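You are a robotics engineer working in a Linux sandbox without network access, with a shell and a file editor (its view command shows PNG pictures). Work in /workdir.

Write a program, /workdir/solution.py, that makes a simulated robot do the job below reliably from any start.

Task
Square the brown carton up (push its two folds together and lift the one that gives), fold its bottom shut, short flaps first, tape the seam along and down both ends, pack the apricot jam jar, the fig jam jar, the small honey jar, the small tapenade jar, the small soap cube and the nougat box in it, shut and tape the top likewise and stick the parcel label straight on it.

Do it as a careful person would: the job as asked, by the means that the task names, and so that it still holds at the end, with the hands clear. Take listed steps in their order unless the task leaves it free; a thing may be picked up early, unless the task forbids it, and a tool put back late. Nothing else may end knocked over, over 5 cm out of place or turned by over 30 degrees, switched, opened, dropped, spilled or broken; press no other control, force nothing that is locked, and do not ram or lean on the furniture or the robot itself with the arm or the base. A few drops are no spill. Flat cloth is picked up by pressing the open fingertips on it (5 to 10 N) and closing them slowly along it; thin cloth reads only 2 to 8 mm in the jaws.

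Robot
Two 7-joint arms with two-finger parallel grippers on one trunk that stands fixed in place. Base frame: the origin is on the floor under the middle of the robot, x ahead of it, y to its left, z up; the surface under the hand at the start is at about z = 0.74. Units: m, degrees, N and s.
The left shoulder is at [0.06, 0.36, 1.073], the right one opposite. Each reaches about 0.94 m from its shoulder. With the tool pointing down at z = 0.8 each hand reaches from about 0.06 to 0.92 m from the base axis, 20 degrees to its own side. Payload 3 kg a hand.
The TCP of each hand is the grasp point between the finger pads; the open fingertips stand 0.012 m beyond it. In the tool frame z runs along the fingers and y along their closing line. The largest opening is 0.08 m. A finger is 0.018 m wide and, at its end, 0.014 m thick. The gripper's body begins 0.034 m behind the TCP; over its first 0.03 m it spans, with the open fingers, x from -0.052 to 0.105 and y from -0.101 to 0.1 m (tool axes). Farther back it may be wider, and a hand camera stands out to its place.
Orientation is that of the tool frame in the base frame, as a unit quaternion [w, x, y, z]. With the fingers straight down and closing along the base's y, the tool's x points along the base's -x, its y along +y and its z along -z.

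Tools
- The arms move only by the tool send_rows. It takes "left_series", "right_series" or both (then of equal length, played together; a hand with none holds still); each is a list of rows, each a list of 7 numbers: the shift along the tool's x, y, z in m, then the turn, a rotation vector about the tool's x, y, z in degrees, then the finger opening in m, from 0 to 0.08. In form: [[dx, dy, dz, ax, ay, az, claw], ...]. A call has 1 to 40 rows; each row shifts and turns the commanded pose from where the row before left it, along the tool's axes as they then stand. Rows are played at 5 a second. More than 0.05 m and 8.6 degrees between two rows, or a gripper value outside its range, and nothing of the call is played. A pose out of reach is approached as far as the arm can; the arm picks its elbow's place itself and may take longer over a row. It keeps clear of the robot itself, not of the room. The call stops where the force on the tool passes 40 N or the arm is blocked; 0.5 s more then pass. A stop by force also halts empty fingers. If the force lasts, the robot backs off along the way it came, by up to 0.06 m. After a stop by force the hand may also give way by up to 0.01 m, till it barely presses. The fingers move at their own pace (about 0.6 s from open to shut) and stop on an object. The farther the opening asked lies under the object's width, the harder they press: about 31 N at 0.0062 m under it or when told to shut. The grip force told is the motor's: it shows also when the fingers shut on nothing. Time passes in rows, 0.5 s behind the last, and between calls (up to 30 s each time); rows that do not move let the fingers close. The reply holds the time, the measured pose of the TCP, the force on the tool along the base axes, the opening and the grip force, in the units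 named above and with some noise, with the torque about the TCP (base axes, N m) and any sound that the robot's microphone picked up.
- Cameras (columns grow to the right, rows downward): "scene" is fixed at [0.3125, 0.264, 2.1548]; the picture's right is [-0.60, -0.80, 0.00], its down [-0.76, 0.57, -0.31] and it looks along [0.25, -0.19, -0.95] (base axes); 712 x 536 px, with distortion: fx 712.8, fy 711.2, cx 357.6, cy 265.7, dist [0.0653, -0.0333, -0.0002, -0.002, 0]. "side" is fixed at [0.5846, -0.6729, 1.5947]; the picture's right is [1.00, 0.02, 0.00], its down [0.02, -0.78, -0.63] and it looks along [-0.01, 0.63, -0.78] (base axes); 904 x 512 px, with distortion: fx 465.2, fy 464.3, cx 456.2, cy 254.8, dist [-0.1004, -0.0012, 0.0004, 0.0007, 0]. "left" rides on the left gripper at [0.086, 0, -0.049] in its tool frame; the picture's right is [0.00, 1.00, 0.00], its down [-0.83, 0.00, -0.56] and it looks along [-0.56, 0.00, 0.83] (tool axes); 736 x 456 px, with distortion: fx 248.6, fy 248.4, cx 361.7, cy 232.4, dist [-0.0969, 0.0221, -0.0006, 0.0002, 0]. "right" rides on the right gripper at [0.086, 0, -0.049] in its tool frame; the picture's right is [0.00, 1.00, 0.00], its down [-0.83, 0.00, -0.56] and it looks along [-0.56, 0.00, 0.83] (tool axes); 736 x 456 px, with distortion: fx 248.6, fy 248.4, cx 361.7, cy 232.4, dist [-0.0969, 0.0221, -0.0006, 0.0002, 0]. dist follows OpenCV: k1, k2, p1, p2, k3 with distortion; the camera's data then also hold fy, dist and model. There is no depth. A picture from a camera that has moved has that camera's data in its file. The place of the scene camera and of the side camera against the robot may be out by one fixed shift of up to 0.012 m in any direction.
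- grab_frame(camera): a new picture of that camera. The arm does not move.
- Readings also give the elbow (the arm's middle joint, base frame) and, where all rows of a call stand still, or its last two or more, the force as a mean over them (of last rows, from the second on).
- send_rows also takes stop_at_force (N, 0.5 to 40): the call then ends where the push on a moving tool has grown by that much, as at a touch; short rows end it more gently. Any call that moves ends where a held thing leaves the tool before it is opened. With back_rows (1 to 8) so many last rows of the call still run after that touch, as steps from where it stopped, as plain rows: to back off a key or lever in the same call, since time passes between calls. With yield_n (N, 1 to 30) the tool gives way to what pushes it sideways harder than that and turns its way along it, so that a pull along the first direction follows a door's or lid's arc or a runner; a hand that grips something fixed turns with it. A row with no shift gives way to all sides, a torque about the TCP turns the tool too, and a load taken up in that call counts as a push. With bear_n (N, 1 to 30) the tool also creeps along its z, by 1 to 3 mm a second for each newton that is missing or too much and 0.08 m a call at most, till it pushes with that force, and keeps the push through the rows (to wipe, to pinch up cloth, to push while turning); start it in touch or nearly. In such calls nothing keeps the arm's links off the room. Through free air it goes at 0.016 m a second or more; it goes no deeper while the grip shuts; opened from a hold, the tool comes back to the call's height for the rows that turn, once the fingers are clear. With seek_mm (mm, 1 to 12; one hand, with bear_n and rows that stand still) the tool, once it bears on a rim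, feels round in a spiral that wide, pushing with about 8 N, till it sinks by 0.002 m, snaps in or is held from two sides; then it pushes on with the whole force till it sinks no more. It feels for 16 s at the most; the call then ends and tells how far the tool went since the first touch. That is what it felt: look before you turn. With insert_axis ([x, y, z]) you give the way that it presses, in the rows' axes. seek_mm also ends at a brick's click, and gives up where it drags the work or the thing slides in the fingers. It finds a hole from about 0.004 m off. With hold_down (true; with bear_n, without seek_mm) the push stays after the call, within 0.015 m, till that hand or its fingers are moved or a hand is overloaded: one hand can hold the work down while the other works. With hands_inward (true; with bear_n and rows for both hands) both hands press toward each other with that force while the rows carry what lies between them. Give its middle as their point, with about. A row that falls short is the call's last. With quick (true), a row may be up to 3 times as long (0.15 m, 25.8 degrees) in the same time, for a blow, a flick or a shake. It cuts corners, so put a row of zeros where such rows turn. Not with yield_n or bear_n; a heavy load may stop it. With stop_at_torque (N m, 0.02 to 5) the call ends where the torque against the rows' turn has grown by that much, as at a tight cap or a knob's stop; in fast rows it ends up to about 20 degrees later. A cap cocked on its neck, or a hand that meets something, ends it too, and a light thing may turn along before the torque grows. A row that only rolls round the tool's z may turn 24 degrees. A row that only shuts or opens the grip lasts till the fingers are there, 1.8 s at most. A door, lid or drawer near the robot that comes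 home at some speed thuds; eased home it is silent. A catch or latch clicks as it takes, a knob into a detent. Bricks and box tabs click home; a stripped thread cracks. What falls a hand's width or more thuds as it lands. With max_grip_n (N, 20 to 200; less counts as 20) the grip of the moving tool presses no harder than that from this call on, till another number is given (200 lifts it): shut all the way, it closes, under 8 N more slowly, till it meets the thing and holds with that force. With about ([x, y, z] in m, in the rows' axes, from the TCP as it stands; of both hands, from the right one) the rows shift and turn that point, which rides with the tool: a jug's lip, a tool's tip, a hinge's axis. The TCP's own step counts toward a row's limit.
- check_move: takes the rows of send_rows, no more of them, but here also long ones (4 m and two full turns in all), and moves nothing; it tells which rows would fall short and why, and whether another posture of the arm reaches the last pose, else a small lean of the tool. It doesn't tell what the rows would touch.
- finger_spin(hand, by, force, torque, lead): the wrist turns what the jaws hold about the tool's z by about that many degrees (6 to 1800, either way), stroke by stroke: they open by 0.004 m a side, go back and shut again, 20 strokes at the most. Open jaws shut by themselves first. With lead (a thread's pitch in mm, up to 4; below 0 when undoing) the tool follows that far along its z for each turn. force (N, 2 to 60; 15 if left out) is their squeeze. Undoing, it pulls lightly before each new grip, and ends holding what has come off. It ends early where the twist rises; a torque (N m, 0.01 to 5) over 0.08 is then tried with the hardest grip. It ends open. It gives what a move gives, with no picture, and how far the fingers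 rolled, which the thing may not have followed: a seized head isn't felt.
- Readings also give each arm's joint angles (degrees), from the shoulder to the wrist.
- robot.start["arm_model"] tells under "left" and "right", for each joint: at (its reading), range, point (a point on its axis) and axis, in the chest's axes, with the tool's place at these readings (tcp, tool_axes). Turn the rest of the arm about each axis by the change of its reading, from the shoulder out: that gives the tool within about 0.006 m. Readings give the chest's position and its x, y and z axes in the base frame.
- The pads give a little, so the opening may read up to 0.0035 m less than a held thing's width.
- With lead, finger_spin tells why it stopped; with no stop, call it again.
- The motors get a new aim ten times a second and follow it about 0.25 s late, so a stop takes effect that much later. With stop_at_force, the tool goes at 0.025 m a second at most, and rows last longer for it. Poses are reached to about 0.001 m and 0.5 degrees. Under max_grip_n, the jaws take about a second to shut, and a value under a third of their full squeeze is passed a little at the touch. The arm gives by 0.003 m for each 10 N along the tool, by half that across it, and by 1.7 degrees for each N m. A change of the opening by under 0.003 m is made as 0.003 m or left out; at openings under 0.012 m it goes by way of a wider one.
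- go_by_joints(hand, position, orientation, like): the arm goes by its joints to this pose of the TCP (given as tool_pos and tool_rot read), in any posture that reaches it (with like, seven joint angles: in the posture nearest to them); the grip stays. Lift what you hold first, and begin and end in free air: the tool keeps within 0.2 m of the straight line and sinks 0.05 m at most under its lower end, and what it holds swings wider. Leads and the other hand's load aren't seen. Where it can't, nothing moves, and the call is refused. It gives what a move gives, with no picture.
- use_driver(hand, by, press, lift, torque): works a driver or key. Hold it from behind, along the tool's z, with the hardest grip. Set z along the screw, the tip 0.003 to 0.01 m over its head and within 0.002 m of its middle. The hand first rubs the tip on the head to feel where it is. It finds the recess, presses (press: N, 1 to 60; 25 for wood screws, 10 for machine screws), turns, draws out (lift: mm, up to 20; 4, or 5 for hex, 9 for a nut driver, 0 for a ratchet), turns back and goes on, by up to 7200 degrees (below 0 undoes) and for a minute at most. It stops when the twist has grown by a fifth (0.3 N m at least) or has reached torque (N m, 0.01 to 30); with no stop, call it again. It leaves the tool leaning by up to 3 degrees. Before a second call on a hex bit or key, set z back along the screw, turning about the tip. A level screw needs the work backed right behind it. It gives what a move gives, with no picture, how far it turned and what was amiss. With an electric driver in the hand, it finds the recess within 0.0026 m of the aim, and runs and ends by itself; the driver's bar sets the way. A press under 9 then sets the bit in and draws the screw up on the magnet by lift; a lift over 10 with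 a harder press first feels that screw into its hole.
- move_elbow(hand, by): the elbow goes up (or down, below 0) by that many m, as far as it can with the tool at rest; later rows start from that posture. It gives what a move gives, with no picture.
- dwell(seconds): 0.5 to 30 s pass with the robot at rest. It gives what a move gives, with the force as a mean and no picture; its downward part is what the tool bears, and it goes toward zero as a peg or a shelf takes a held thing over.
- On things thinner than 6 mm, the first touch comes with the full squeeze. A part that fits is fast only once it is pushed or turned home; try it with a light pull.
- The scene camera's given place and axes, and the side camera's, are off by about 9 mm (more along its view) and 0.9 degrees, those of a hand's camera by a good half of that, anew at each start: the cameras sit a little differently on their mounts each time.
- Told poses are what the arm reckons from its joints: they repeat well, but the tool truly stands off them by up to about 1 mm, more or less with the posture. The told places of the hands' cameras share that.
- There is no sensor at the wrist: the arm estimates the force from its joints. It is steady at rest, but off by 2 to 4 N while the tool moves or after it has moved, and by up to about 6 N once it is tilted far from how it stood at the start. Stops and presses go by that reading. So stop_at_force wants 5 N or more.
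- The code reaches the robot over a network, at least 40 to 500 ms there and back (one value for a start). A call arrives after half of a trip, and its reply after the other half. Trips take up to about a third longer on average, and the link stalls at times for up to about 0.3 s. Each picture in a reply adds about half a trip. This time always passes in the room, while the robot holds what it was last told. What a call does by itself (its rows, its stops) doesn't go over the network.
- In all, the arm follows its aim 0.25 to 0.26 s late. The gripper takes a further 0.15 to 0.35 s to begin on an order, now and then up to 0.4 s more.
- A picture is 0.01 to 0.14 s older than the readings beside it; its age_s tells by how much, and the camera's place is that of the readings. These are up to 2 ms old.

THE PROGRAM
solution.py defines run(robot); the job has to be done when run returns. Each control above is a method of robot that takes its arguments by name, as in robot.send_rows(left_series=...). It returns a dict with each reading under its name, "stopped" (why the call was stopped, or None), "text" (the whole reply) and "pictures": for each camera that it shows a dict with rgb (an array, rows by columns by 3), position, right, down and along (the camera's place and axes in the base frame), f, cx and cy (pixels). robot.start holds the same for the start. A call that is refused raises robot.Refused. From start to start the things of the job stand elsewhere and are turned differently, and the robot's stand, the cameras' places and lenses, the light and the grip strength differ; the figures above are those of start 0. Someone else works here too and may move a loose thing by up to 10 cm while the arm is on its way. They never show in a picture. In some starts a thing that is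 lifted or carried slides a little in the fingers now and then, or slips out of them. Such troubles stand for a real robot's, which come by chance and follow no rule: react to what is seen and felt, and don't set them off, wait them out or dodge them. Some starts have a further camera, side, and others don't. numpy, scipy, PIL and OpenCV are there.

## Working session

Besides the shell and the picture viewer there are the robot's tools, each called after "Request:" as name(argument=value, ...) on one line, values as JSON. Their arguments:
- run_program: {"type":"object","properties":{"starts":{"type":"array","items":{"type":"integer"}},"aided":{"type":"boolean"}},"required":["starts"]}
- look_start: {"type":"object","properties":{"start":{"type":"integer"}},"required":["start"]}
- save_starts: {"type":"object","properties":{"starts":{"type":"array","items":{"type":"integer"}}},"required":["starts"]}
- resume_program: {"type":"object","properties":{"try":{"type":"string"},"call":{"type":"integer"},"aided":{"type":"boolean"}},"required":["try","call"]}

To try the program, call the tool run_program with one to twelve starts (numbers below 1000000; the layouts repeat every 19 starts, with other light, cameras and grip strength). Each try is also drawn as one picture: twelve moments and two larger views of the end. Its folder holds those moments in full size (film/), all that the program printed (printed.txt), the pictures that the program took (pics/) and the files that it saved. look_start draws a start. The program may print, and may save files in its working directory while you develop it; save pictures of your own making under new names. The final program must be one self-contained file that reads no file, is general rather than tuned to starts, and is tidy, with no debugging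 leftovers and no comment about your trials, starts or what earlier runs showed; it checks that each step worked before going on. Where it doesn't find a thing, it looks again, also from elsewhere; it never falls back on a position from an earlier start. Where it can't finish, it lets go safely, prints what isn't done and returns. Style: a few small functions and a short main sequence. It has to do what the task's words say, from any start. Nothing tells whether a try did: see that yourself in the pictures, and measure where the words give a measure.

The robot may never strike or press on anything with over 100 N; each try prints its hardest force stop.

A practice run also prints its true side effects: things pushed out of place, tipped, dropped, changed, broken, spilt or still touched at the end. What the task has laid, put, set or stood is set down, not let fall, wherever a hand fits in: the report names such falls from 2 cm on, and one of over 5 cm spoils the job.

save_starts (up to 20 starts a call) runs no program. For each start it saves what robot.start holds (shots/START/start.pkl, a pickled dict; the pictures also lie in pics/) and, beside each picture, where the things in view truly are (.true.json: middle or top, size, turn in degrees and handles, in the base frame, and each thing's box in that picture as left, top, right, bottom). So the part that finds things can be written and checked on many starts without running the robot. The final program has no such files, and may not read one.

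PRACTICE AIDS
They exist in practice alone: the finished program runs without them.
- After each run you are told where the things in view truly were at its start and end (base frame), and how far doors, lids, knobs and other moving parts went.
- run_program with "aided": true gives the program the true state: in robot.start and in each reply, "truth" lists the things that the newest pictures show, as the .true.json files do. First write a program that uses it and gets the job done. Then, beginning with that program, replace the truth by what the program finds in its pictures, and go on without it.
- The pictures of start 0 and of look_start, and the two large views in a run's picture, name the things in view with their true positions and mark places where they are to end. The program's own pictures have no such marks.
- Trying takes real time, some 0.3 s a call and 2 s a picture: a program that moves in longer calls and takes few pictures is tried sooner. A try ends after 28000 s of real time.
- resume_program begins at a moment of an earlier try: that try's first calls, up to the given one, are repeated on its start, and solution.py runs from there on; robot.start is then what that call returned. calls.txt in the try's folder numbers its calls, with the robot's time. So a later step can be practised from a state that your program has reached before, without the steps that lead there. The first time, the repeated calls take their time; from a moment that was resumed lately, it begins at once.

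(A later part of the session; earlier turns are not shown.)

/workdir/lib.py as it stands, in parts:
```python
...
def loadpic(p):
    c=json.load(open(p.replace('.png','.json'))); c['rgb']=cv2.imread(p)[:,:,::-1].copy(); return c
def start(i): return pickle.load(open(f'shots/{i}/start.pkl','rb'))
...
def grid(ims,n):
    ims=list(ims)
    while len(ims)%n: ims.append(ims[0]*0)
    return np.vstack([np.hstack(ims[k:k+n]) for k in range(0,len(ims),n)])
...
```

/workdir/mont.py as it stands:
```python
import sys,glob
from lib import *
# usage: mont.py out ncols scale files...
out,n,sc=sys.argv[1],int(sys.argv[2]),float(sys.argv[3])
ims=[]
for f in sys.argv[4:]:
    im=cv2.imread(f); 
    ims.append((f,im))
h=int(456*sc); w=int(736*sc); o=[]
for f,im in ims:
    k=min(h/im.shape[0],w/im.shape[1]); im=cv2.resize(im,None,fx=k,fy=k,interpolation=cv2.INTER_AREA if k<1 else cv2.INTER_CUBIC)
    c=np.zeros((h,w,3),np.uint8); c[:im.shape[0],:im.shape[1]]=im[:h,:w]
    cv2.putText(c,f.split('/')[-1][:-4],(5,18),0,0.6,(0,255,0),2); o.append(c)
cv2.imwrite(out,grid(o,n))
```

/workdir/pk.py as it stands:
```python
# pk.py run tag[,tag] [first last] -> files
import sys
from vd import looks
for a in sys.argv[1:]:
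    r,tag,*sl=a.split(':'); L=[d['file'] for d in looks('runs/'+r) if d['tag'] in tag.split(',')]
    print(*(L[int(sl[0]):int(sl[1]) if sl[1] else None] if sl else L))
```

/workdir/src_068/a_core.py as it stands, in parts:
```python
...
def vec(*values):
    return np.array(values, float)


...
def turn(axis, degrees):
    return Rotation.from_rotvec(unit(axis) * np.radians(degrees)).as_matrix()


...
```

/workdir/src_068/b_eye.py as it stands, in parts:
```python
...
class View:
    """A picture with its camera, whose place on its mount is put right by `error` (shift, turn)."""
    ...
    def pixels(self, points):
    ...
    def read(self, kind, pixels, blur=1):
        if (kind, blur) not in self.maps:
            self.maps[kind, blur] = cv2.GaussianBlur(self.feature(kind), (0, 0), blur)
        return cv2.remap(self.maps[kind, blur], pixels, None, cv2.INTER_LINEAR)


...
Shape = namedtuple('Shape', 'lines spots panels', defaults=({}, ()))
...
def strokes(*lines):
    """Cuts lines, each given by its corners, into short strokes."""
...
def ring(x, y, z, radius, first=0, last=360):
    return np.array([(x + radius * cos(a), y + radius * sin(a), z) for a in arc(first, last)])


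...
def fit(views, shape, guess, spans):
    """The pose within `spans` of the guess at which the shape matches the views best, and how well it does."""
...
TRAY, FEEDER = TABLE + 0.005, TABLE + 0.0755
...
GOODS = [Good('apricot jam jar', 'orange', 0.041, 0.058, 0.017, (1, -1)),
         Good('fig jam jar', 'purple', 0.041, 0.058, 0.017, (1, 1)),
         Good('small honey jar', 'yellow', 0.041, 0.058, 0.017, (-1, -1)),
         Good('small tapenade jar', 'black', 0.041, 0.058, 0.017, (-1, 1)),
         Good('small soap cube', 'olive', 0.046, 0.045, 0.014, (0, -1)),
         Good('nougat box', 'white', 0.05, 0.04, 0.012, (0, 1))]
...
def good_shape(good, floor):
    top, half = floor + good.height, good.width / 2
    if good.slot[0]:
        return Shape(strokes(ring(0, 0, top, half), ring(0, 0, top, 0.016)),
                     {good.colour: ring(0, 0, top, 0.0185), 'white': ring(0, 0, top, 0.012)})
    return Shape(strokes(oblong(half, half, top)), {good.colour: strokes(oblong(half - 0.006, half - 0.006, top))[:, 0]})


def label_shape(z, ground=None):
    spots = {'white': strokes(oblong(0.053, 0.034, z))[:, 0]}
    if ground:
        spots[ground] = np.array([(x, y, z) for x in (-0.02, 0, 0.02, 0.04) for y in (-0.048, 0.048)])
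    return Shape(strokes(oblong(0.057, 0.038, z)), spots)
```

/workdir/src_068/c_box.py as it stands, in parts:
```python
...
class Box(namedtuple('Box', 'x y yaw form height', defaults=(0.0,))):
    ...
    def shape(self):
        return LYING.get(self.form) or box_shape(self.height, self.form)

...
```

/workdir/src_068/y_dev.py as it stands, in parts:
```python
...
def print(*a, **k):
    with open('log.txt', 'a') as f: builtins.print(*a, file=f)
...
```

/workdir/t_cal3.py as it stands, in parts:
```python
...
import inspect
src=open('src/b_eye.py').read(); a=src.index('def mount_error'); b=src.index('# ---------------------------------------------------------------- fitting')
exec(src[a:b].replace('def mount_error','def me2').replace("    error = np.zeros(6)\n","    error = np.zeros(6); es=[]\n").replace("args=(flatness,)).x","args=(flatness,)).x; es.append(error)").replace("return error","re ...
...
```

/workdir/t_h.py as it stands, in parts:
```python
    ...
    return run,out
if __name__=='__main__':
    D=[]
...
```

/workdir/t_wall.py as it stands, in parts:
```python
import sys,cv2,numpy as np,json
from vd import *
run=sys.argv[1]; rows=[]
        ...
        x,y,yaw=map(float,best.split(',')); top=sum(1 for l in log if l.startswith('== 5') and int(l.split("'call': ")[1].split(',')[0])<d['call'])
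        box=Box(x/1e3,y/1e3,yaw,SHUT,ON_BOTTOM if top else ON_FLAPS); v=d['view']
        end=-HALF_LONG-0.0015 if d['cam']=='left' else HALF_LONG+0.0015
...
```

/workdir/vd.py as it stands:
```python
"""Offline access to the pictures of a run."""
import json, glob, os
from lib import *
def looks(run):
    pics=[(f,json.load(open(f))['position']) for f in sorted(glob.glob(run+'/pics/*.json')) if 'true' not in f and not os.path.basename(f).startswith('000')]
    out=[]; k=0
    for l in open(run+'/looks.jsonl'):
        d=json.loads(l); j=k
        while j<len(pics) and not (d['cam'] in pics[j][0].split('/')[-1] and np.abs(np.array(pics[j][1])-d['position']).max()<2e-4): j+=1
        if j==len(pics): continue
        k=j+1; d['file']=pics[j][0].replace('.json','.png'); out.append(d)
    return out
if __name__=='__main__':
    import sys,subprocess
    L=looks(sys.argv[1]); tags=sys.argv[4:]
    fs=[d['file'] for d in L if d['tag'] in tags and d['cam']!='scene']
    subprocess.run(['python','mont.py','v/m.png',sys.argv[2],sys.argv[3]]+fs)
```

```bash
cd /workdir && cat off.py; sed -i "s/from vd import \*/from off import */; s/v=d\['view'\]/v=View(loadpic(d['file']),vec(*d['err']))/" t_wall.py && python t_wall.py 068 107 108 109 111 112 113 114 115 116 117 118
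```

```text
import glob,json,time,pickle,os,sys
from lib import loadpic, grid
from vd import looks
def dbg(*a,**k): pass
exec(''.join(open(f).read() for f in sorted(glob.glob('src/[ab]*.py'))))
RUNS=[f'runs/058_start{s}' for s in (38,39,41,46,50,52,54,56)]+['runs/056_start6','runs/056_start15']
ERR=pickle.load(open('err.pkl','rb')) if os.path.exists('err.pkl') else {}
def view(run,d): return View(loadpic(d['file']),ERR.get((run,d['cam']),np.zeros(6)))
def tflat(L,i):
    for e in [L[i]]+L[i-1:i]+L[i+1:i+2]+L[i::-1]+L[i:]:
        t=e['truth'].get('brown carton inside')
        if t and e['tag'] in ('cal','flat'): y=t['yaw']; return vec(*(vec(*t['top']) + turn(Z, y) @ vec(0.07, 0.042, 0))[:2], y)
def draw(v,lines,pose,sc=1):
    im=cv2.resize(v.rgb[:,:,::-1],None,fx=sc,fy=sc,interpolation=cv2.INTER_CUBIC)
    for p in v.pixels(placed(lines.mean(1),pose)[0]): cv2.circle(im,tuple(int(x) for x in (p+0.5)*sc),1,(0,255,0),-1)
    return im
def f1(v,k=1): return ' '.join('%5.1f'%x for x in np.asarray(v)*k)
K=vec(1e3,1e3,1)
def ttruth(L,i):
    T={}
    for e in L[max(0,i-1):i+2]:
        if e['tag']==L[i]['tag']: T.update(e['truth'])
    return T
def tbox(L,i,base):
    T=ttruth(L,i); t=T.get('brown carton inside')
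    if not t: return None,None
    b=vec(*t['top'][:2],(t['yaw']-base+90)%180-90+base); R=turn(Z,b[2]); an=[np.nan]*4
    for k,f in T.items():
        if 'flap' in k and 'pivot' in f and f['pivot'][2]>0.83 and ('bottom' in k)==(L[i]['tag'][0]=='b' or t['top'][2]>0.85):
            u=R.T@(vec(*f['pivot'])-vec(*b[:2],0)); an[int(u[0]>0) if abs(u[0])>0.09 else 2+int(u[1]<0)]=f['now']
    return b,vec(*an)
STATES={'b_open':(ON_FLAPS,90,(0,0,0,0)),'b_short':(ON_FLAPS,90,(53,53,0,0)),'b_swung':(ON_FLAPS,0,(53,53,0,0)),'b_spread':(ON_FLAPS,0,(53,53,-27,-27)),
 'held':(None,0,(90,)*4),'b_taped':(ON_FLAPS,0,(90,)*4),'t_open':(ON_BOTTOM,0,(0,)*4),'t_long':(ON_BOTTOM,0,(0,0,-76,-70)),'t_spread':(ON_BOTTOM,0,(-50,-50,-76,-70)),'t_packed':(ON_BOTTOM,0,(-50,-50,-76,-70)),
 't_short':(ON_BOTTOM,0,(57,57,-76,-70)),'t_raised':(ON_BOTTOM,0,(57,57,-27,-27)),'t_taped':(ON_BOTTOM,0,(90,)*4)}
def boxcases(runs=None):
  for run in runs or RUNS:
    L=looks(run); top=False
    for i,d in enumerate(L):
        top|=d['tag']=='t_open'
        if d['tag'] in STATES and L[i-1]['tag']!=d['tag']:
            H,base,an=STATES[d['tag']]; H=H or (ON_BOTTOM if top else ON_FLAPS)
            b,ta=tbox(L,i,base)
            if b is None: continue
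            yield run,d['tag'],[view(run,e) for e in L[i:i+2] if e['tag']==d['tag'] and e['cam']!='scene'],H,an,b,taTraceback (most recent call last):
  File "/workdir/t_wall.py", line 14, in <module>
    box=Box(x/1e3,y/1e3,yaw,SHUT,ON_BOTTOM if top else ON_FLAPS); v=View(loadpic(d['file']),vec(*d['err']))
        ^^^
NameError: name 'Box' is not defined. Did you mean: 'tbox'?
```

View /workdir/m.png

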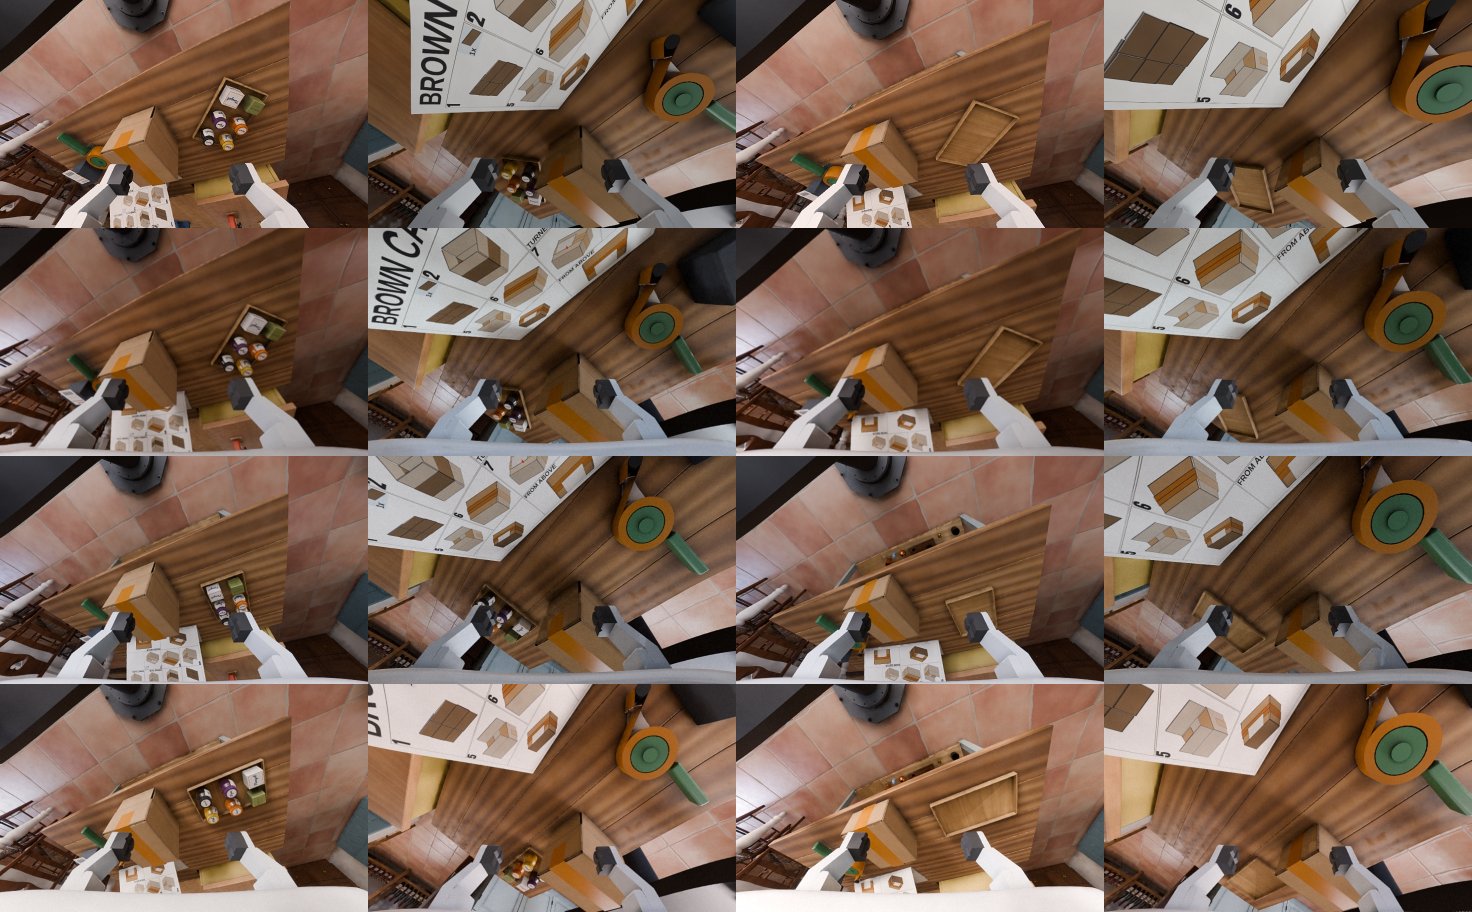

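```bash
cd /workdir && sed -i "s#src/\[ab\]\*.py#src/[abc]*.py#" off.py && python t_wall.py 068 107 108 109 111 112 113 114 115 116 117 118 && echo ok
```

```text
ok
```

View /workdir/m.png

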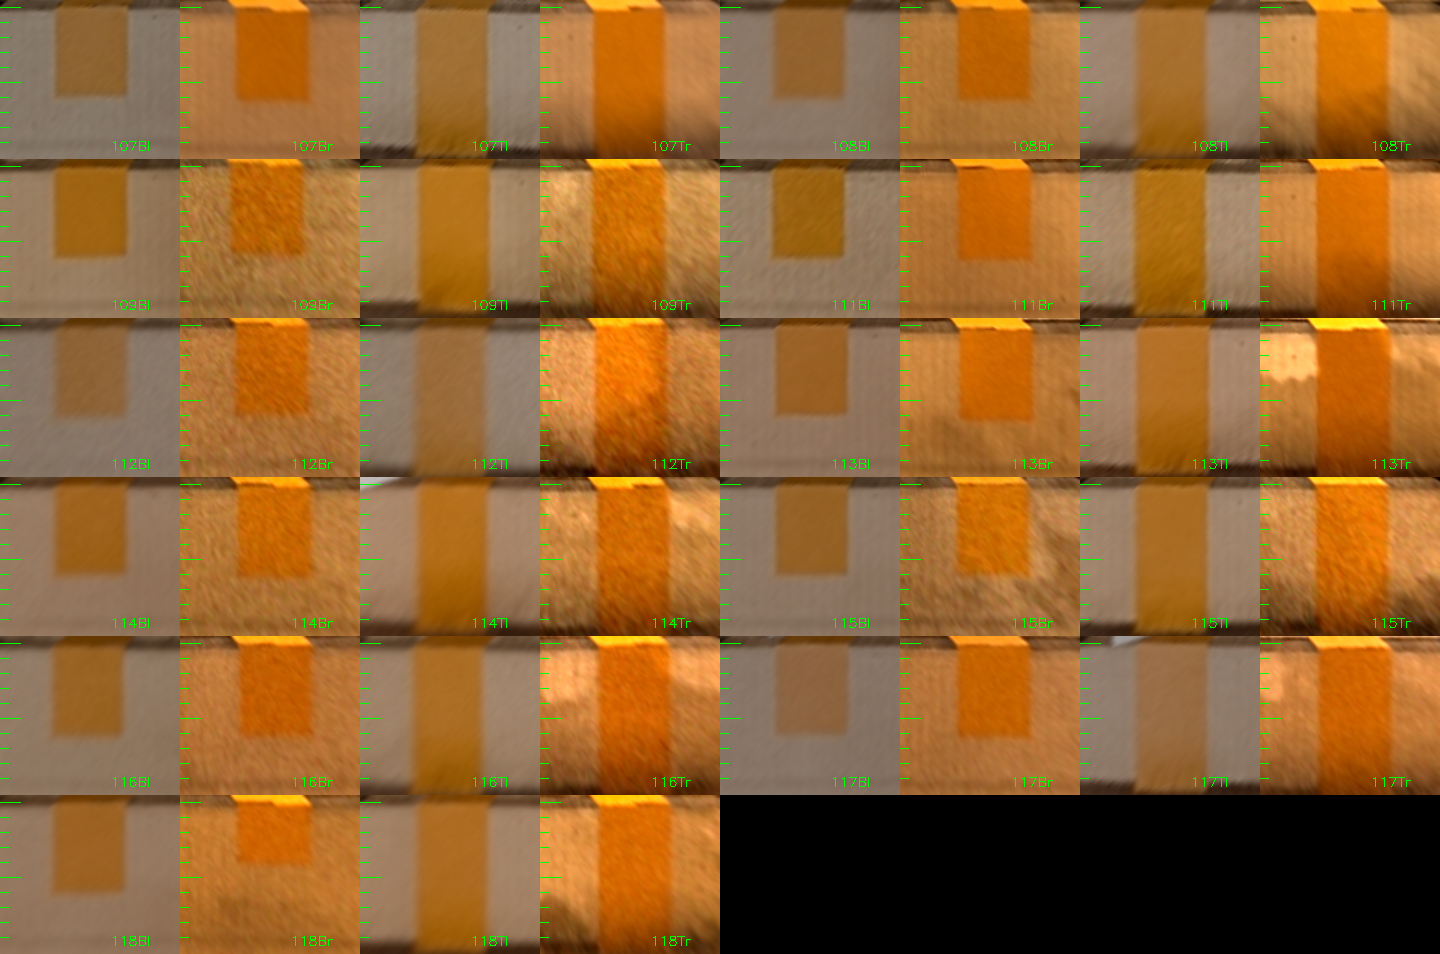

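```bash
cd /workdir && python - <<'E'
import cv2
im=cv2.imread('runs/068_start117/film/11_964s.png'); print(im.shape)
h,w=im.shape[:2]
c=im[0:int(h*0.32),int(w*0.52):int(w*0.9)]
cv2.imwrite('m.png',cv2.resize(c,None,fx=3.5,fy=3.5,interpolation=cv2.INTER_CUBIC))
E
```

```text
(400, 640, 3)
```

View /workdir/m.png

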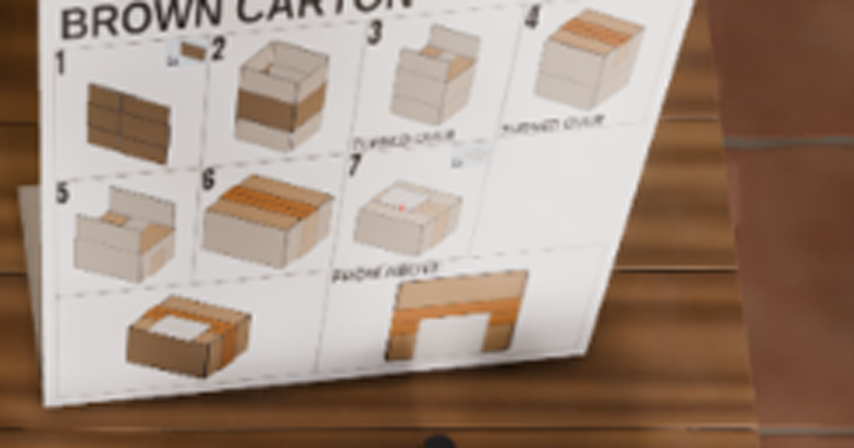

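```bash
cd /workdir && grep -H "left the tool" runs/0[56]*/log.txt | grep -v Trouble | sed 's/|.*STOP/ /' | cut -c1-150 | head -40; echo; for s in 77 88 91 94; do echo "-- $s"; python - <<E
import json
for l in open('runs/066_start$s/looks.jsonl'):
    d=json.loads(l)
    if d['tag'] in('dropped','view'):
        print(d['call'],d['tag'],d['cam'],[ (k.split()[-2],[round(x*1e3) for x in t['centre']],round(t['tilt']),round(t['yaw'])) for k,t in d['truth'].items() if ('jar' in k or 'soap' in k or 'nougat' in k) and t.get('tilt',0)>10])
E
done | cut -c1-220 | head -50
```

```text
runs/050_start11/log.txt:  STOP 98 stopped in row 10 (right hand): the held thing left the tool; the comm
runs/050_start11/log.txt:FAILED stopped in row 10 (right hand): the held thing left the tool; the commanded pose is now the measured one
runs/058_start38/log.txt:  STOP 99 stopped in row 13 (right hand): the held thing left the tool; the comm
runs/058_start38/log.txt:FAILED stopped in row 13 (right hand): the held thing left the tool; the commanded pose is now the measured one
runs/058_start39/log.txt:  STOP 130 stopped in row 6 (right hand): the held thing left the tool; the comma
runs/058_start39/log.txt:FAILED stopped in row 6 (right hand): the held thing left the tool; the commanded pose is now the measured one
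runs/058_start46/log.txt:  STOP 91 stopped in row 13 (right hand): the held thing left the tool; the comm
runs/058_start46/log.txt:FAILED stopped in row 13 (right hand): the held thing left the tool; the commanded pose is now the measured one
runs/058_start52/log.txt:  STOP 213 stopped in row 5 (left hand): the held thing left the tool; the comman
runs/058_start52/log.txt:FAILED stopped in row 5 (left hand): the held thing left the tool; the commanded pose is now the measured one
runs/059_start38/log.txt:#102 take_gun   stopped in row 10 (right hand): the held thing left the tool; the commanded pose is now th
runs/059_start39/log.txt:#112 take_gun   stopped in row 4 (right hand): the held thing left the tool; the commanded pose is now the
runs/059_start47/log.txt:#214 put_good   stopped in row 6 (left hand): the held thing left the tool; the commanded pose is now the 
runs/059_start47/log.txt:#256 put_good   stopped in row 7 (left hand): the held thing left the tool; the commanded pose is now the 
runs/059_start47/log.txt:#271 put_good   stopped in row 4 (left hand): the held thing left the tool; the commanded pose is now the 
runs/059_start52/log.txt:#105 take_gun   stopped in row 19 (right hand): the held thing left the tool; the commanded pose is now th
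runs/060_start11/log.txt:#29 flip_gun   stopped in row 5 (right hand): the held thing left the tool; the commanded pose is now the
runs/062_start60/log.txt:#128 seal   stopped in row 12 (right hand): the held thing left the tool; the commanded pose is now th
runs/065_start65/log.txt:#180 run   stopped in row 15 (right hand): the held thing left the tool; the commanded pose is now th
runs/067_start103/log.txt:#373 run   stopped in row 16 (right hand): the held thing left the tool; the commanded pose is now th
runs/067_start103/log.txt:#384 lay_gun   stopped in row 13 (right hand): the held thing left the tool; the commanded pose is now th
runs/067_start104/log.txt:#299 put_good   stopped in row 8 (left hand): the held thing left the tool; the commanded pose is now the 
runs/067_start99/log.txt:#336 run   stopped in row 6 (right hand): the held thing left the tool; the commanded pose is now the
runs/067_start99/log.txt:#410 run   stopped in row 22 (right hand): the held thing left the tool; the commanded pose is now th
runs/067_start99/log.txt:#545 run   stopped in row 25 (right hand): the held thing left the tool; the commanded pose is now th

-- 77
42 dropped left []
52 dropped left [('jam', [743, 196, 778], 64, -98)]
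62 dropped left [('jam', [743, 196, 778], 64, -98)]
72 dropped left [('jam', [743, 196, 778], 64, -99)]
90 view left [('jam', [740, 198, 777], 68, -110)]
92 view left [('jam', [740, 198, 777], 68, -110)]
94 view left [('jam', [740, 198, 777], 68, -110)]
96 view left [('jam', [740, 198, 777], 68, -110)]
98 view left [('jam', [740, 198, 777], 68, -110)]
-- 88
34 dropped left [('jam', [540, 85, 771], 95, 4)]
44 dropped left [('jam', [541, 85, 771], 95, 4), ('jam', [640, 38, 772], 95, 96)]
54 dropped left [('jam', [541, 85, 771], 95, 4), ('jam', [640, 38, 772], 95, 96)]
64 dropped left [('jam', [541, 85, 771], 95, 4), ('jam', [640, 38, 772], 95, 96), ('tapenade', [719, 78, 764], 97, 81)]
74 dropped left [('jam', [541, 85, 771], 95, 4), ('jam', [640, 38, 772], 95, 96), ('tapenade', [719, 78, 764], 97, 81)]
84 dropped left [('jam', [541, 85, 771], 95, 4), ('jam', [640, 38, 772], 95, 96), ('tapenade', [719, 78, 764], 97, 81)]
86 view left [('jam', [541, 85, 771], 95, 4), ('jam', [640, 38, 772], 95, 96), ('tapenade', [719, 78, 764], 97, 81)]
88 view left [('jam', [541, 85, 771], 95, 4), ('jam', [640, 38, 772], 95, 96), ('tapenade', [719, 78, 764], 97, 81)]
90 view left [('jam', [541, 85, 771], 95, 4), ('jam', [640, 38, 772], 95, 96), ('tapenade', [719, 78, 764], 97, 81)]
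92 view left [('jam', [541, 85, 771], 95, 4), ('jam', [640, 38, 772], 95, 96), ('tapenade', [719, 78, 764], 97, 81)]
94 view left [('jam', [541, 85, 771], 95, 4), ('jam', [640, 38, 772], 95, 96), ('tapenade', [719, 78, 764], 97, 81)]
-- 91
42 dropped left [('jam', [685, 251, 771], 95, 8)]
52 dropped left [('jam', [685, 251, 771], 95, 8), ('jam', [593, 269, 771], 95, 75)]
62 dropped left [('jam', [685, 251, 771], 95, 8), ('jam', [593, 269, 771], 95, 75), ('honey', [542, 430, 769], 90, -175)]
72 dropped left [('jam', [685, 251, 771], 95, 8), ('jam', [593, 269, 771], 95, 75), ('honey', [542, 430, 769], 91, -175)]
82 dropped left [('jam', [685, 251, 771], 95, 8), ('jam', [593, 269, 771], 95, 75), ('honey', [542, 430, 769], 91, -174)]
92 view left [('jam', [685, 251, 771], 95, 8), ('jam', [593, 269, 771], 95, 75), ('honey', [542, 431, 769], 97, -168)]
94 view left [('jam', [685, 251, 771], 95, 8), ('jam', [593, 269, 771], 95, 75), ('honey', [542, 431, 769], 97, -168)]
96 view left [('jam', [685, 251, 771], 95, 8), ('jam', [593, 269, 771], 95, 75), ('honey', [542, 431, 769], 97, -168)]
98 view left [('jam', [685, 251, 771], 95, 8), ('jam', [593, 269, 771], 95, 75), ('honey', [542, 431, 769], 97, -168)]
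100 view left [('jam', [685, 251, 771], 95, 8), ('jam', [593, 269, 771], 95, 75), ('honey', [542, 431, 769], 97, -168)]
-- 94
34 dropped left [('jam', [711, 162, 779], 59, -140)]
44 dropped left [('jam', [711, 162, 779], 60, -139)]
62 dropped left [('jam', [701, 126, 769], 97, -150)]
72 dropped left [('jam', [701, 126, 769], 97, -150)]
82 dropped left [('jam', [701, 126, 769], 97, -150)]
84 view left [('jam', [701, 126, 769], 97, -150)]
86 view left [('jam', [701, 126, 769], 97, -150)]
88 view left [('jam', [701, 126, 769], 97, -150)]
90 view left [('jam', [701, 126, 769], 97, -150)]
92 view left [('jam', [701, 126, 769], 97, -150)]
```

```bash
cd /workdir && grep -A14 "left the tool" runs/059_start47/log.txt | grep -E "put_good.*STOP|> .*find " | cut -c1-170; grep -A14 "put_good.*left the tool" runs/067_start104/log.txt | grep -E "put_good.*STOP|> .*find " | cut -c1-170;  grep "left hand.*left the tool" runs/058_start52/log.txt | cut -c1-150; sed -n '/^def experiment/,$p' runs/066_start88/solution.py; python mont.py m.png 3 0.66 $(python pk.py 066_start88:view:0:2 066_start91:view:0:2 066_start77:view:0:1 066_start94:view:0:1)
```

```text
#214 put_good |l 510,346,927 e -10,398,81 F 1,-1,-0 | th 90 BT:-63 FB:90 FT:-75 LT:-50 in 571,-22,747 y0 STOP stopped in row 6 (left hand): the held thing left the tool; 
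   > 222 find small honey jar 520,346,0 n0 true 519,346,774 y56 t0 [0.93] 0s
#256 put_good |l 671,289,927 e 99,343,82 F 0,1,-0 | th 90 BT:-63 FB:90 FT:-75 LT:-50 RT:-50 in 571,-22,747 y0 STOP stopped in row 7 (left hand): the held thing left the t
   > 265 find small soap cube 683,299,-39 n0 true 686,300,767 y51 t0 [0.78] 0s
#271 put_good |l 686,300,868 e 114,354,23 F -1,1,-0 | th 90 BT:-63 FB:90 FT:-75 LT:-50 RT:-50 in 571,-22,747 y0 STOP stopped in row 4 (left hand): the held thing left the
   > 279 find small soap cube 683,298,-41 n0 true 685,298,767 y48 t0 [0.81] 0s
#299 put_good |l 692,348,943 e 119,334,95 F 0,4,-3 | th 89 BT:-65 FT:-74 LT:-49 RT:-50 in 570,-22,747 y-1 STOP stopped in row 8 (left hand): the held thing left the tool;
   > 307 find nougat box 709,357,-9 n0 true 708,357,765 y82 t0 [0.88] 0s
  STOP 213 stopped in row 5 (left hand): the held thing left the tool; the comman
FAILED stopped in row 5 (left hand): the held thing left the tool; the commanded pose is now the measured one
def experiment(job, steps):
    arms=job.arms
    def drops():
        calibrate(arms); goods={g: find_good(arms,g) for g in GOODS}
        rng=np.random.default_rng(int(goods[GOODS[0]][0]*1e5))
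        for g in GOODS:
            try:
                at=find_good(arms,g,goods[g]); take_good(arms,g,at)
            except Failed as t: print('no',g.name,t); arms.let_go('left'); continue
            p=arms.aim['left'][0]; f=rng.uniform(-0.05,0.1); way=unit(vec(0.57-p[0],-p[1],0)); top=vec(*p[:2],0.925)
            path=[(top+f*Z,),(top+(f+0.05)*Z,None,0.06),(top+(f+0.08)*Z,)] if f<0 else [(top,),(top+f*way,),(top+(f+0.05)*way,None,0.06),(top+(f+0.08)*way,)]
            try: arms.move({'left':path},0.025)
            except Failed as t: print(t)
            arms.go('left',vec(min(p[0]-0.03,0.74),p[1]-0.04,0.98),down(),0.08); snap('dropped','left')
            print('DROP',g.name,'%.3f'%f,f0(p,1e3),truly(g.name),'| tipped:',[k for k,t in A.robot.truth.items() if t.get('tilt',0)>15 and 'carton' not in k])
        for x,y in VIEWPOINTS:
            arms.go('left',vec(min(x-0.03,0.74),y,0.98),down(),0.08); snap('view','left')
    return [('drops',drops)]
```

View /workdir/m.png

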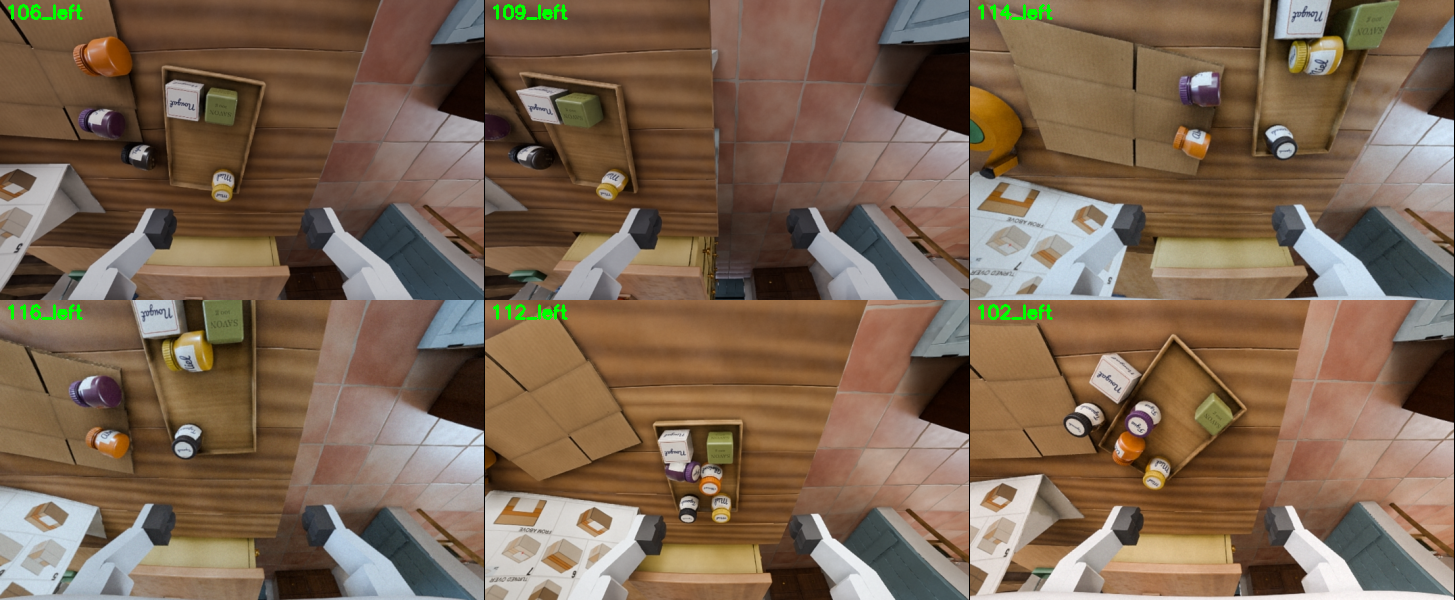

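```bash
cd /workdir && cat > t_jar.py <<'E'
from off import *
def cases():
    for s in (77,88,91,94):
        L=looks(f'runs/066_start{s}')
        for d in L:
            if d['tag'] in('dropped','view'):
                v=View(loadpic(d['file']),vec(*d['err']))
                for g in GOODS[:4]:
                    t=d['truth'].get(g.name)
                    if t: yield s,d['call'],v,g,t
if __name__=='__main__':
    ims=[]; seen={}
    for s,c,v,g,t in cases():
        if t['tilt']<50: continue
        p=vec(*t['centre']); off=np.degrees(np.arctan2(np.linalg.norm((p-v.place)[:2]),(v.place-p)[2]))
        k=(s,g.name)
        if k not in seen or off<seen[k][0]: seen[k]=off,v,t,c
    for k,(off,v,t,c) in seen.items():
        p=vec(*t['centre']); st=np.arange(-0.05,0.05,0.0003)
        g=p+st[None,:,None]*X-st[:,None,None]*Y
        im=cv2.remap(v.rgb[...,::-1].copy(),v.pixels(g),None,cv2.INTER_CUBIC)
        for q in range(0,101,10): cv2.line(im,(int(q/0.3),0),(int(q/0.3),8),(0,255,0)); cv2.line(im,(0,int(q/0.3)),(8,int(q/0.3)),(0,255,0))
        cv2.circle(im,(167,167),2,(0,255,0),-1); cv2.putText(im,f"{k[0]} o{off:.0f} t{t['tilt']:.0f} y{t['yaw']:.0f}",(10,320),0,0.6,(0,255,0),2); ims.append(im); print(k,c,{a:b for a,b in t.items() if a not in('name','box')})
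    cv2.imwrite('m.png',grid(ims,4))
E
python t_jar.py | cut -c1-260; python -c "
from lib import *
m=start(0)['arm_model']; print([[j['range'] for j in m[h]['joints']] if 'joints' in m[h] else m[h].keys() for h in ('left','right')])"
```

```text
(77, 'fig jam jar') 62 {'centre': [0.743, 0.196, 0.778], 'size': [0.049, 0.049, 0.058], 'yaw': -98.0, 'tilt': 64, 'foot_top_z': [0.741, 0.814]}
(88, 'apricot jam jar') 94 {'centre': [0.541, 0.085, 0.771], 'size': [0.049, 0.049, 0.058], 'yaw': 4.0, 'tilt': 95, 'foot_top_z': [0.743, 0.799]}
(88, 'fig jam jar') 64 {'centre': [0.64, 0.038, 0.772], 'size': [0.049, 0.049, 0.058], 'yaw': 96.0, 'tilt': 95, 'foot_top_z': [0.745, 0.8]}
(88, 'small tapenade jar') 64 {'centre': [0.719, 0.078, 0.764], 'size': [0.049, 0.049, 0.058], 'yaw': 81.0, 'tilt': 97, 'foot_top_z': [0.736, 0.792]}
(91, 'apricot jam jar') 96 {'centre': [0.685, 0.251, 0.771], 'size': [0.049, 0.049, 0.058], 'yaw': 8.0, 'tilt': 95, 'foot_top_z': [0.741, 0.802]}
(91, 'fig jam jar') 92 {'centre': [0.593, 0.269, 0.771], 'size': [0.049, 0.049, 0.058], 'yaw': 75.0, 'tilt': 95, 'foot_top_z': [0.744, 0.799]}
(91, 'small honey jar') 62 {'centre': [0.542, 0.43, 0.769], 'size': [0.049, 0.049, 0.058], 'yaw': -175.0, 'tilt': 90, 'foot_top_z': [0.734, 0.804]}
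(94, 'apricot jam jar') 62 {'centre': [0.701, 0.126, 0.769], 'size': [0.049, 0.049, 0.058], 'yaw': -150.0, 'tilt': 97, 'foot_top_z': [0.734, 0.804]}
[dict_keys(['at', 'range', 'point', 'axis', 'slides', 'tcp', 'tool_axes']), dict_keys(['at', 'range', 'point', 'axis', 'slides', 'tcp', 'tool_axes'])]
```

View /workdir/m.png

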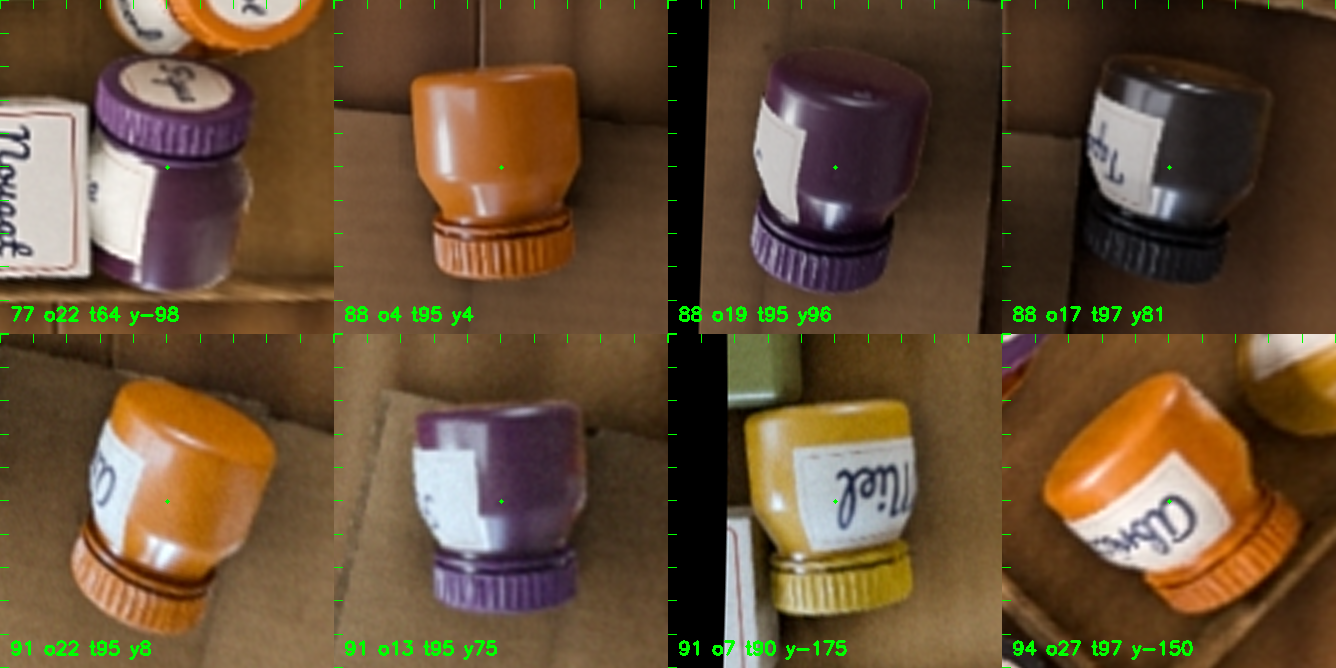

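```bash
cd /workdir && python - <<'E'
p='src/b_eye.py'; s=open(p).read()
s=s.replace('''def label_shape(z''','''def fallen_jar_shape(good):
    """A jar lying on its side, with its lid toward +x."""
    def hoop(x, radius, spread):
        return ring(0, 0, x, radius, -spread, spread)[:, ::-1]

    side = vec((-0.027, 0.0245, 0), (0.001, 0.0245, 0), (0.012, 0.0198, 0)), vec((0.015, 0.0205, 0), (0.028, 0.0205, 0))
    hoops = [hoop(x, radius, 75)[::2] for x, radius in ((-0.029, 0.023), (0.015, 0.0205), (0.029, 0.0205))]
    rot, lift = turn(Y, 5), (TRAY + 0.023) * Z
    return Shape(strokes(*side, *(line * (1, -1, 1) for line in side), *hoops) @ rot.T + lift,
                 {good.colour: np.vstack([hoop(-0.023, 0.0245, 45), hoop(0.022, 0.0205, 45)]) @ rot.T + lift})


def label_shape(z''')
open(p,'w').write(s)
E
cat > t_jar2.py <<'E'
from t_jar import *
TRUE={(77,'fig'):90,(88,'apr'):-87,(88,'fig'):-103,(88,'tap'):-100,(91,'apr'):-110,(91,'fig'):-88,(91,'hon'):-88,(94,'apr'):-52}
for s,c,v,g,t in cases():
    if c%10 in (2,4) and c<80 and t['tilt']<50: continue
    p=vec(*t['centre']); off=np.degrees(np.arctan2(np.linalg.norm((p-v.place)[:2]),(v.place-p)[2]))
    guess=vec(v.place[0]+0.116,v.place[1],0)
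    if np.abs(p-guess)[:2].max()>0.19: continue
    t0=time.time(); a,ma=fit([v],good_shape(g,TRAY),guess,(0.2,0.2,0)); b,mb=fit([v],fallen_jar_shape(g),guess,(0.2,0.2,180))
    key=(s,g.name.replace('small ','')[:3])
    if t['tilt']>50:
        o,mo=fit([v],fallen_jar_shape(g),b+180*Z,(0.014,0.014,20))
        print(s,c,key[1],f"t{t['tilt']:.0f} o{off:.0f} up {ma:.2f} | lying {mb:.2f} ({mo:.2f}) err",f1((b-p)[:2],1e3),f'{(b[2]-TRUE[key]+180)%360-180:.0f}',f'{time.time()-t0:.1f}s')
    else: print(s,c,key[1],f"   standing o{off:.0f} up {ma:.2f} | lying {mb:.2f}")
E
python t_jar2.py > t.txt; grep -v standing t.txt; grep standing t.txt | awk '{print $3,$7,$10}' | tr '\n' ';'; python -c "
from lib import *
m=start(0)['arm_model']; print([m[h]['range'] for h in ('left','right')])"
```

```text
77 52 fig t64 o23 up 0.34 | lying 0.40 (0.40) err  -0.6  -7.6 -7 0.9s
77 62 fig t64 o22 up 0.31 | lying 0.41 (0.37) err   1.7  -7.9 178 0.9s
77 72 fig t64 o23 up 0.33 | lying 0.40 (0.37) err   1.9  -7.2 -2 0.8s
77 90 fig t68 o42 up 0.38 | lying 0.37 (0.27) err -23.5 -17.1 -96 0.6s
77 94 fig t68 o35 up 0.45 | lying 0.36 (0.28) err  -8.8  17.3 -122 0.6s
77 98 fig t68 o43 up 0.40 | lying 0.39 (0.32) err -20.2  -6.2 -95 0.5s
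88 34 apr t95 o30 up 0.38 | lying 0.44 (0.35) err   1.8  -1.4 1 0.7s
88 44 apr t95 o14 up 0.38 | lying 0.52 (0.36) err  -0.2  -1.0 3 0.7s
88 44 fig t95 o26 up 0.40 | lying 0.52 (0.39) err   0.8  -2.6 2 0.5s
88 54 fig t95 o34 up 0.32 | lying 0.51 (0.32) err  -0.8  -2.7 3 0.7s
88 64 fig t95 o19 up 0.34 | lying 0.54 (0.34) err  -0.6  -1.5 4 0.7s
88 64 tap t97 o17 up 0.49 | lying 0.64 (0.48) err  -2.0   1.8 -0 0.5s
88 74 apr t95 o32 up 0.32 | lying 0.58 (0.50) err   0.3  -1.1 4 0.7s
88 74 tap t97 o45 up 0.52 | lying 0.49 (0.40) err  -8.1   5.9 -0 0.5s
88 84 apr t95 o19 up 0.34 | lying 0.56 (0.48) err   0.8  -2.9 -2 0.7s
88 84 fig t95 o37 up 0.48 | lying 0.46 (0.42) err  -0.2  -0.2 6 0.5s
88 84 tap t97 o42 up 0.55 | lying 0.63 (0.58) err -13.4   5.0 -12 0.5s
88 94 apr t95 o4 up 0.35 | lying 0.59 (0.44) err  -0.0  -0.3 4 0.7s
88 94 fig t95 o26 up 0.45 | lying 0.49 (0.44) err   1.1  -1.1 4 0.5s
88 94 tap t97 o35 up 0.61 | lying 0.58 (0.56) err -13.2   1.1 177 0.5s
91 52 apr t95 o43 up 0.37 | lying 0.42 (0.37) err  -4.6   4.7 -2 0.7s
91 52 fig t95 o30 up 0.33 | lying 0.46 (0.38) err   0.3  -2.8 0 0.5s
91 62 fig t95 o36 up 0.25 | lying 0.39 (0.38) err  -0.7  -1.1 4 0.7s
91 62 hon t90 o7 up 0.49 | lying 0.59 (0.57) err   0.5   0.7 7 0.5s
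91 72 apr t95 o33 up 0.37 | lying 0.40 (0.39) err  -2.6   5.9 -9 0.7s
91 72 fig t95 o22 up 0.30 | lying 0.50 (0.38) err   0.1  -1.2 5 0.5s
91 72 hon t91 o14 up 0.51 | lying 0.62 (0.46) err   1.4   0.2 3 0.5s
91 82 fig t95 o46 up 0.34 | lying 0.42 (0.41) err  -0.6   0.4 3 0.7s
91 82 hon t91 o30 up 0.40 | lying 0.46 (0.42) err   6.8  -0.9 -171 0.5s
91 92 apr t95 o30 up 0.38 | lying 0.45 (0.38) err  -2.0   0.3 -1 0.7s
91 92 fig t95 o13 up 0.34 | lying 0.51 (0.41) err  -0.1   0.0 2 0.5s
91 92 hon t97 o30 up 0.45 | lying 0.61 (0.48) err   1.3  -2.1 -0 0.5s
91 94 hon t97 o15 up 0.45 | lying 0.56 (0.46) err  -0.1  -0.4 4 0.7s
91 96 apr t95 o22 up 0.34 | lying 0.48 (0.47) err   5.7   5.0 173 0.8s
91 96 fig t95 o22 up 0.12 | lying 0.25 (0.21) err  42.9   3.2 -105 0.6s
91 98 apr t95 o49 up 0.32 | lying 0.50 (0.39) err  -4.8   2.7 -2 0.7s
91 98 fig t95 o38 up 0.40 | lying 0.38 (0.34) err  -2.7   0.1 1 0.5s
91 98 hon t97 o31 up 0.38 | lying 0.49 (0.39) err   3.8  -1.5 -0 0.5s
91 100 apr t95 o39 up 0.37 | lying 0.65 (0.45) err  -0.2   0.0 2 0.7s
91 100 fig t95 o34 up 0.33 | lying 0.61 (0.45) err  -0.6  -0.1 3 0.5s
94 34 apr t59 o29 up 0.44 | lying 0.36 (0.32) err  50.2   7.7 -120 0.7s
94 44 apr t60 o38 up 0.41 | lying 0.37 (0.29) err  55.3   9.1 -106 0.7s
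94 62 apr t97 o27 up 0.51 | lying 0.62 (0.57) err   0.8  -0.3 11 0.7s
94 72 apr t97 o41 up 0.47 | lying 0.66 (0.54) err   1.2   0.4 10 0.7s
94 82 apr t97 o44 up 0.44 | lying 0.60 (0.50) err   1.8   0.8 10 0.7s
94 84 apr t97 o42 up 0.46 | lying 0.64 (0.56) err   1.2   0.9 10 0.7s
94 92 apr t97 o34 up 0.48 | lying 0.59 (0.53) err   1.4   0.4 9 0.7s
apr 0.79 0.57;apr 0.84 0.57;hon 0.80 0.57;tap 0.69 0.41;apr 0.72 0.45;hon 0.68 0.38;hon 0.74 0.47;hon 0.87 0.61;hon 0.72 0.41;tap 0.62 0.38;tap 0.70 0.45;tap 0.72 0.47;tap 0.72 0.34;tap 0.61 0.36;fig 0.76 0.46;hon 0.67 0.40;tap 0.71 0.40;fig 0.83 0.49;hon 0.76 0.52;fig 0.85 0.48;hon 0.83 0.58;fig 0.67 0.37;fig 0.82 0.42;hon 0.76 0.49;tap 0.78 0.36;[[[-164.0, 164.0], [-99.0, 99.0], [-164.0, 164.0], [6.0, 174.0], [-164.0, 164.0], [-33.0, 179.0], [-209.0, 119.0]], [[-164.0, 164.0], [-99.0, 99.0], [-164.0, 164.0], [6.0, 174.0], [-164.0, 164.0], [-33.0, 179.0], [-209.0, 119.0]]]
```

```bash
cd /workdir && cat > t_jar3.py <<'E'
from t_jar import *
TRUE={(88,'apr'):-87,(88,'fig'):-103,(88,'tap'):-100,(91,'apr'):-110,(91,'fig'):-88,(91,'hon'):-88,(94,'apr'):-46}
def shape(good,ribs,neck,tilt=5,spread=75):
    def hoop(x, radius, spread):
        return ring(0, 0, x, radius, -spread, spread)[:, ::-1]
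    side = vec((-0.027, 0.0245, 0), (0.001, 0.0245, 0), (0.012, 0.0198, 0)), vec((0.015, 0.0205, 0), (0.028, 0.0205, 0))
    hoops = [hoop(x, radius, spread)[::2] for x, radius in ((-0.029, 0.023), (0.029, 0.0205), *neck)]
    rb=list(np.stack([hoop(0.02,0.0205,45),hoop(0.026,0.0205,45)],1))*ribs
    rot, lift = turn(Y, tilt), (TRAY + 0.023) * Z
    return Shape(strokes(*side, *(line * (1, -1, 1) for line in side), *hoops,*rb) @ rot.T + lift,
                 {good.colour: np.vstack([hoop(-0.023, 0.0245, 45), hoop(0.022, 0.0205, 45)]) @ rot.T + lift})
C={}
for s,c,v,g,t in cases():
    key=(s,g.name.replace('small ','')[:3]); p=vec(*t['centre']); off=np.degrees(np.arctan2(np.linalg.norm((p-v.place)[:2]),(v.place-p)[2]))
    if t['tilt']>80 and off<37 and (s,c,key[1])!=(91,96,'fig'): C.setdefault(key,[]).append((v,g,p))
for ribs,neck in ((0,[(0.015,0.0205)]),(1,[(0.015,0.0205)]),(1,[(0.014,0.0205)]*2),(1,[(0.013,0.0205),(0.016,0.0205)]),(2,[(0.013,0.0205),(0.016,0.0205)])):
    one=[];two=[]
    for key,L in C.items():
        sh=shape(L[0][1],ribs,neck)
        for n,out in((1,one),(2,two)):
            for vs in list(combinations(L,n))[:6]:
                g=vec(*vs[0][2][:2],TRUE[key]); a,b=(fit([x[0] for x in vs],sh,g+k*Z,(0.014,0.014,20)) for k in (0,180))
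                out.append((a[1],a[1]-b[1],1e3*np.linalg.norm((a[0]-g)[:2])))
    one,two=np.array(one),np.array(two)
    print(ribs,neck,'one',len(one),np.percentile(one[:,0],[0,10,50]).round(2),np.percentile(one[:,1],[0,10,50]).round(2),'two',len(two),np.percentile(two[:,0],[0,10,50]).round(2),np.percentile(two[:,1],[0,10,50]).round(2),np.percentile(two[:,2],[50,100]).round(1))
E
python t_jar3.py
```

```text
0 [(0.015, 0.0205)] one 29 [0.   0.31 0.51] [-0.04 -0.    0.07] two 29 [0.22 0.38 0.49] [-0.    0.04  0.1 ] [1.4 3. ]
1 [(0.015, 0.0205)] one 29 [0.  0.3 0.5] [0.   0.01 0.11] two 29 [0.22 0.38 0.49] [0.02 0.06 0.14] [1.4 3. ]
1 [(0.014, 0.0205), (0.014, 0.0205)] one 29 [0.   0.3  0.51] [0.   0.01 0.11] two 29 [0.22 0.38 0.49] [0.04 0.07 0.15] [1.8 3.4]
1 [(0.013, 0.0205), (0.016, 0.0205)] one 29 [0.  0.3 0.5] [0.   0.01 0.12] two 29 [0.22 0.37 0.49] [0.02 0.07 0.16] [2.  3.3]
2 [(0.013, 0.0205), (0.016, 0.0205)] one 29 [0.   0.29 0.49] [0.   0.02 0.13] two 29 [0.22 0.36 0.48] [0.03 0.08 0.17] [1.8 3.5]
```

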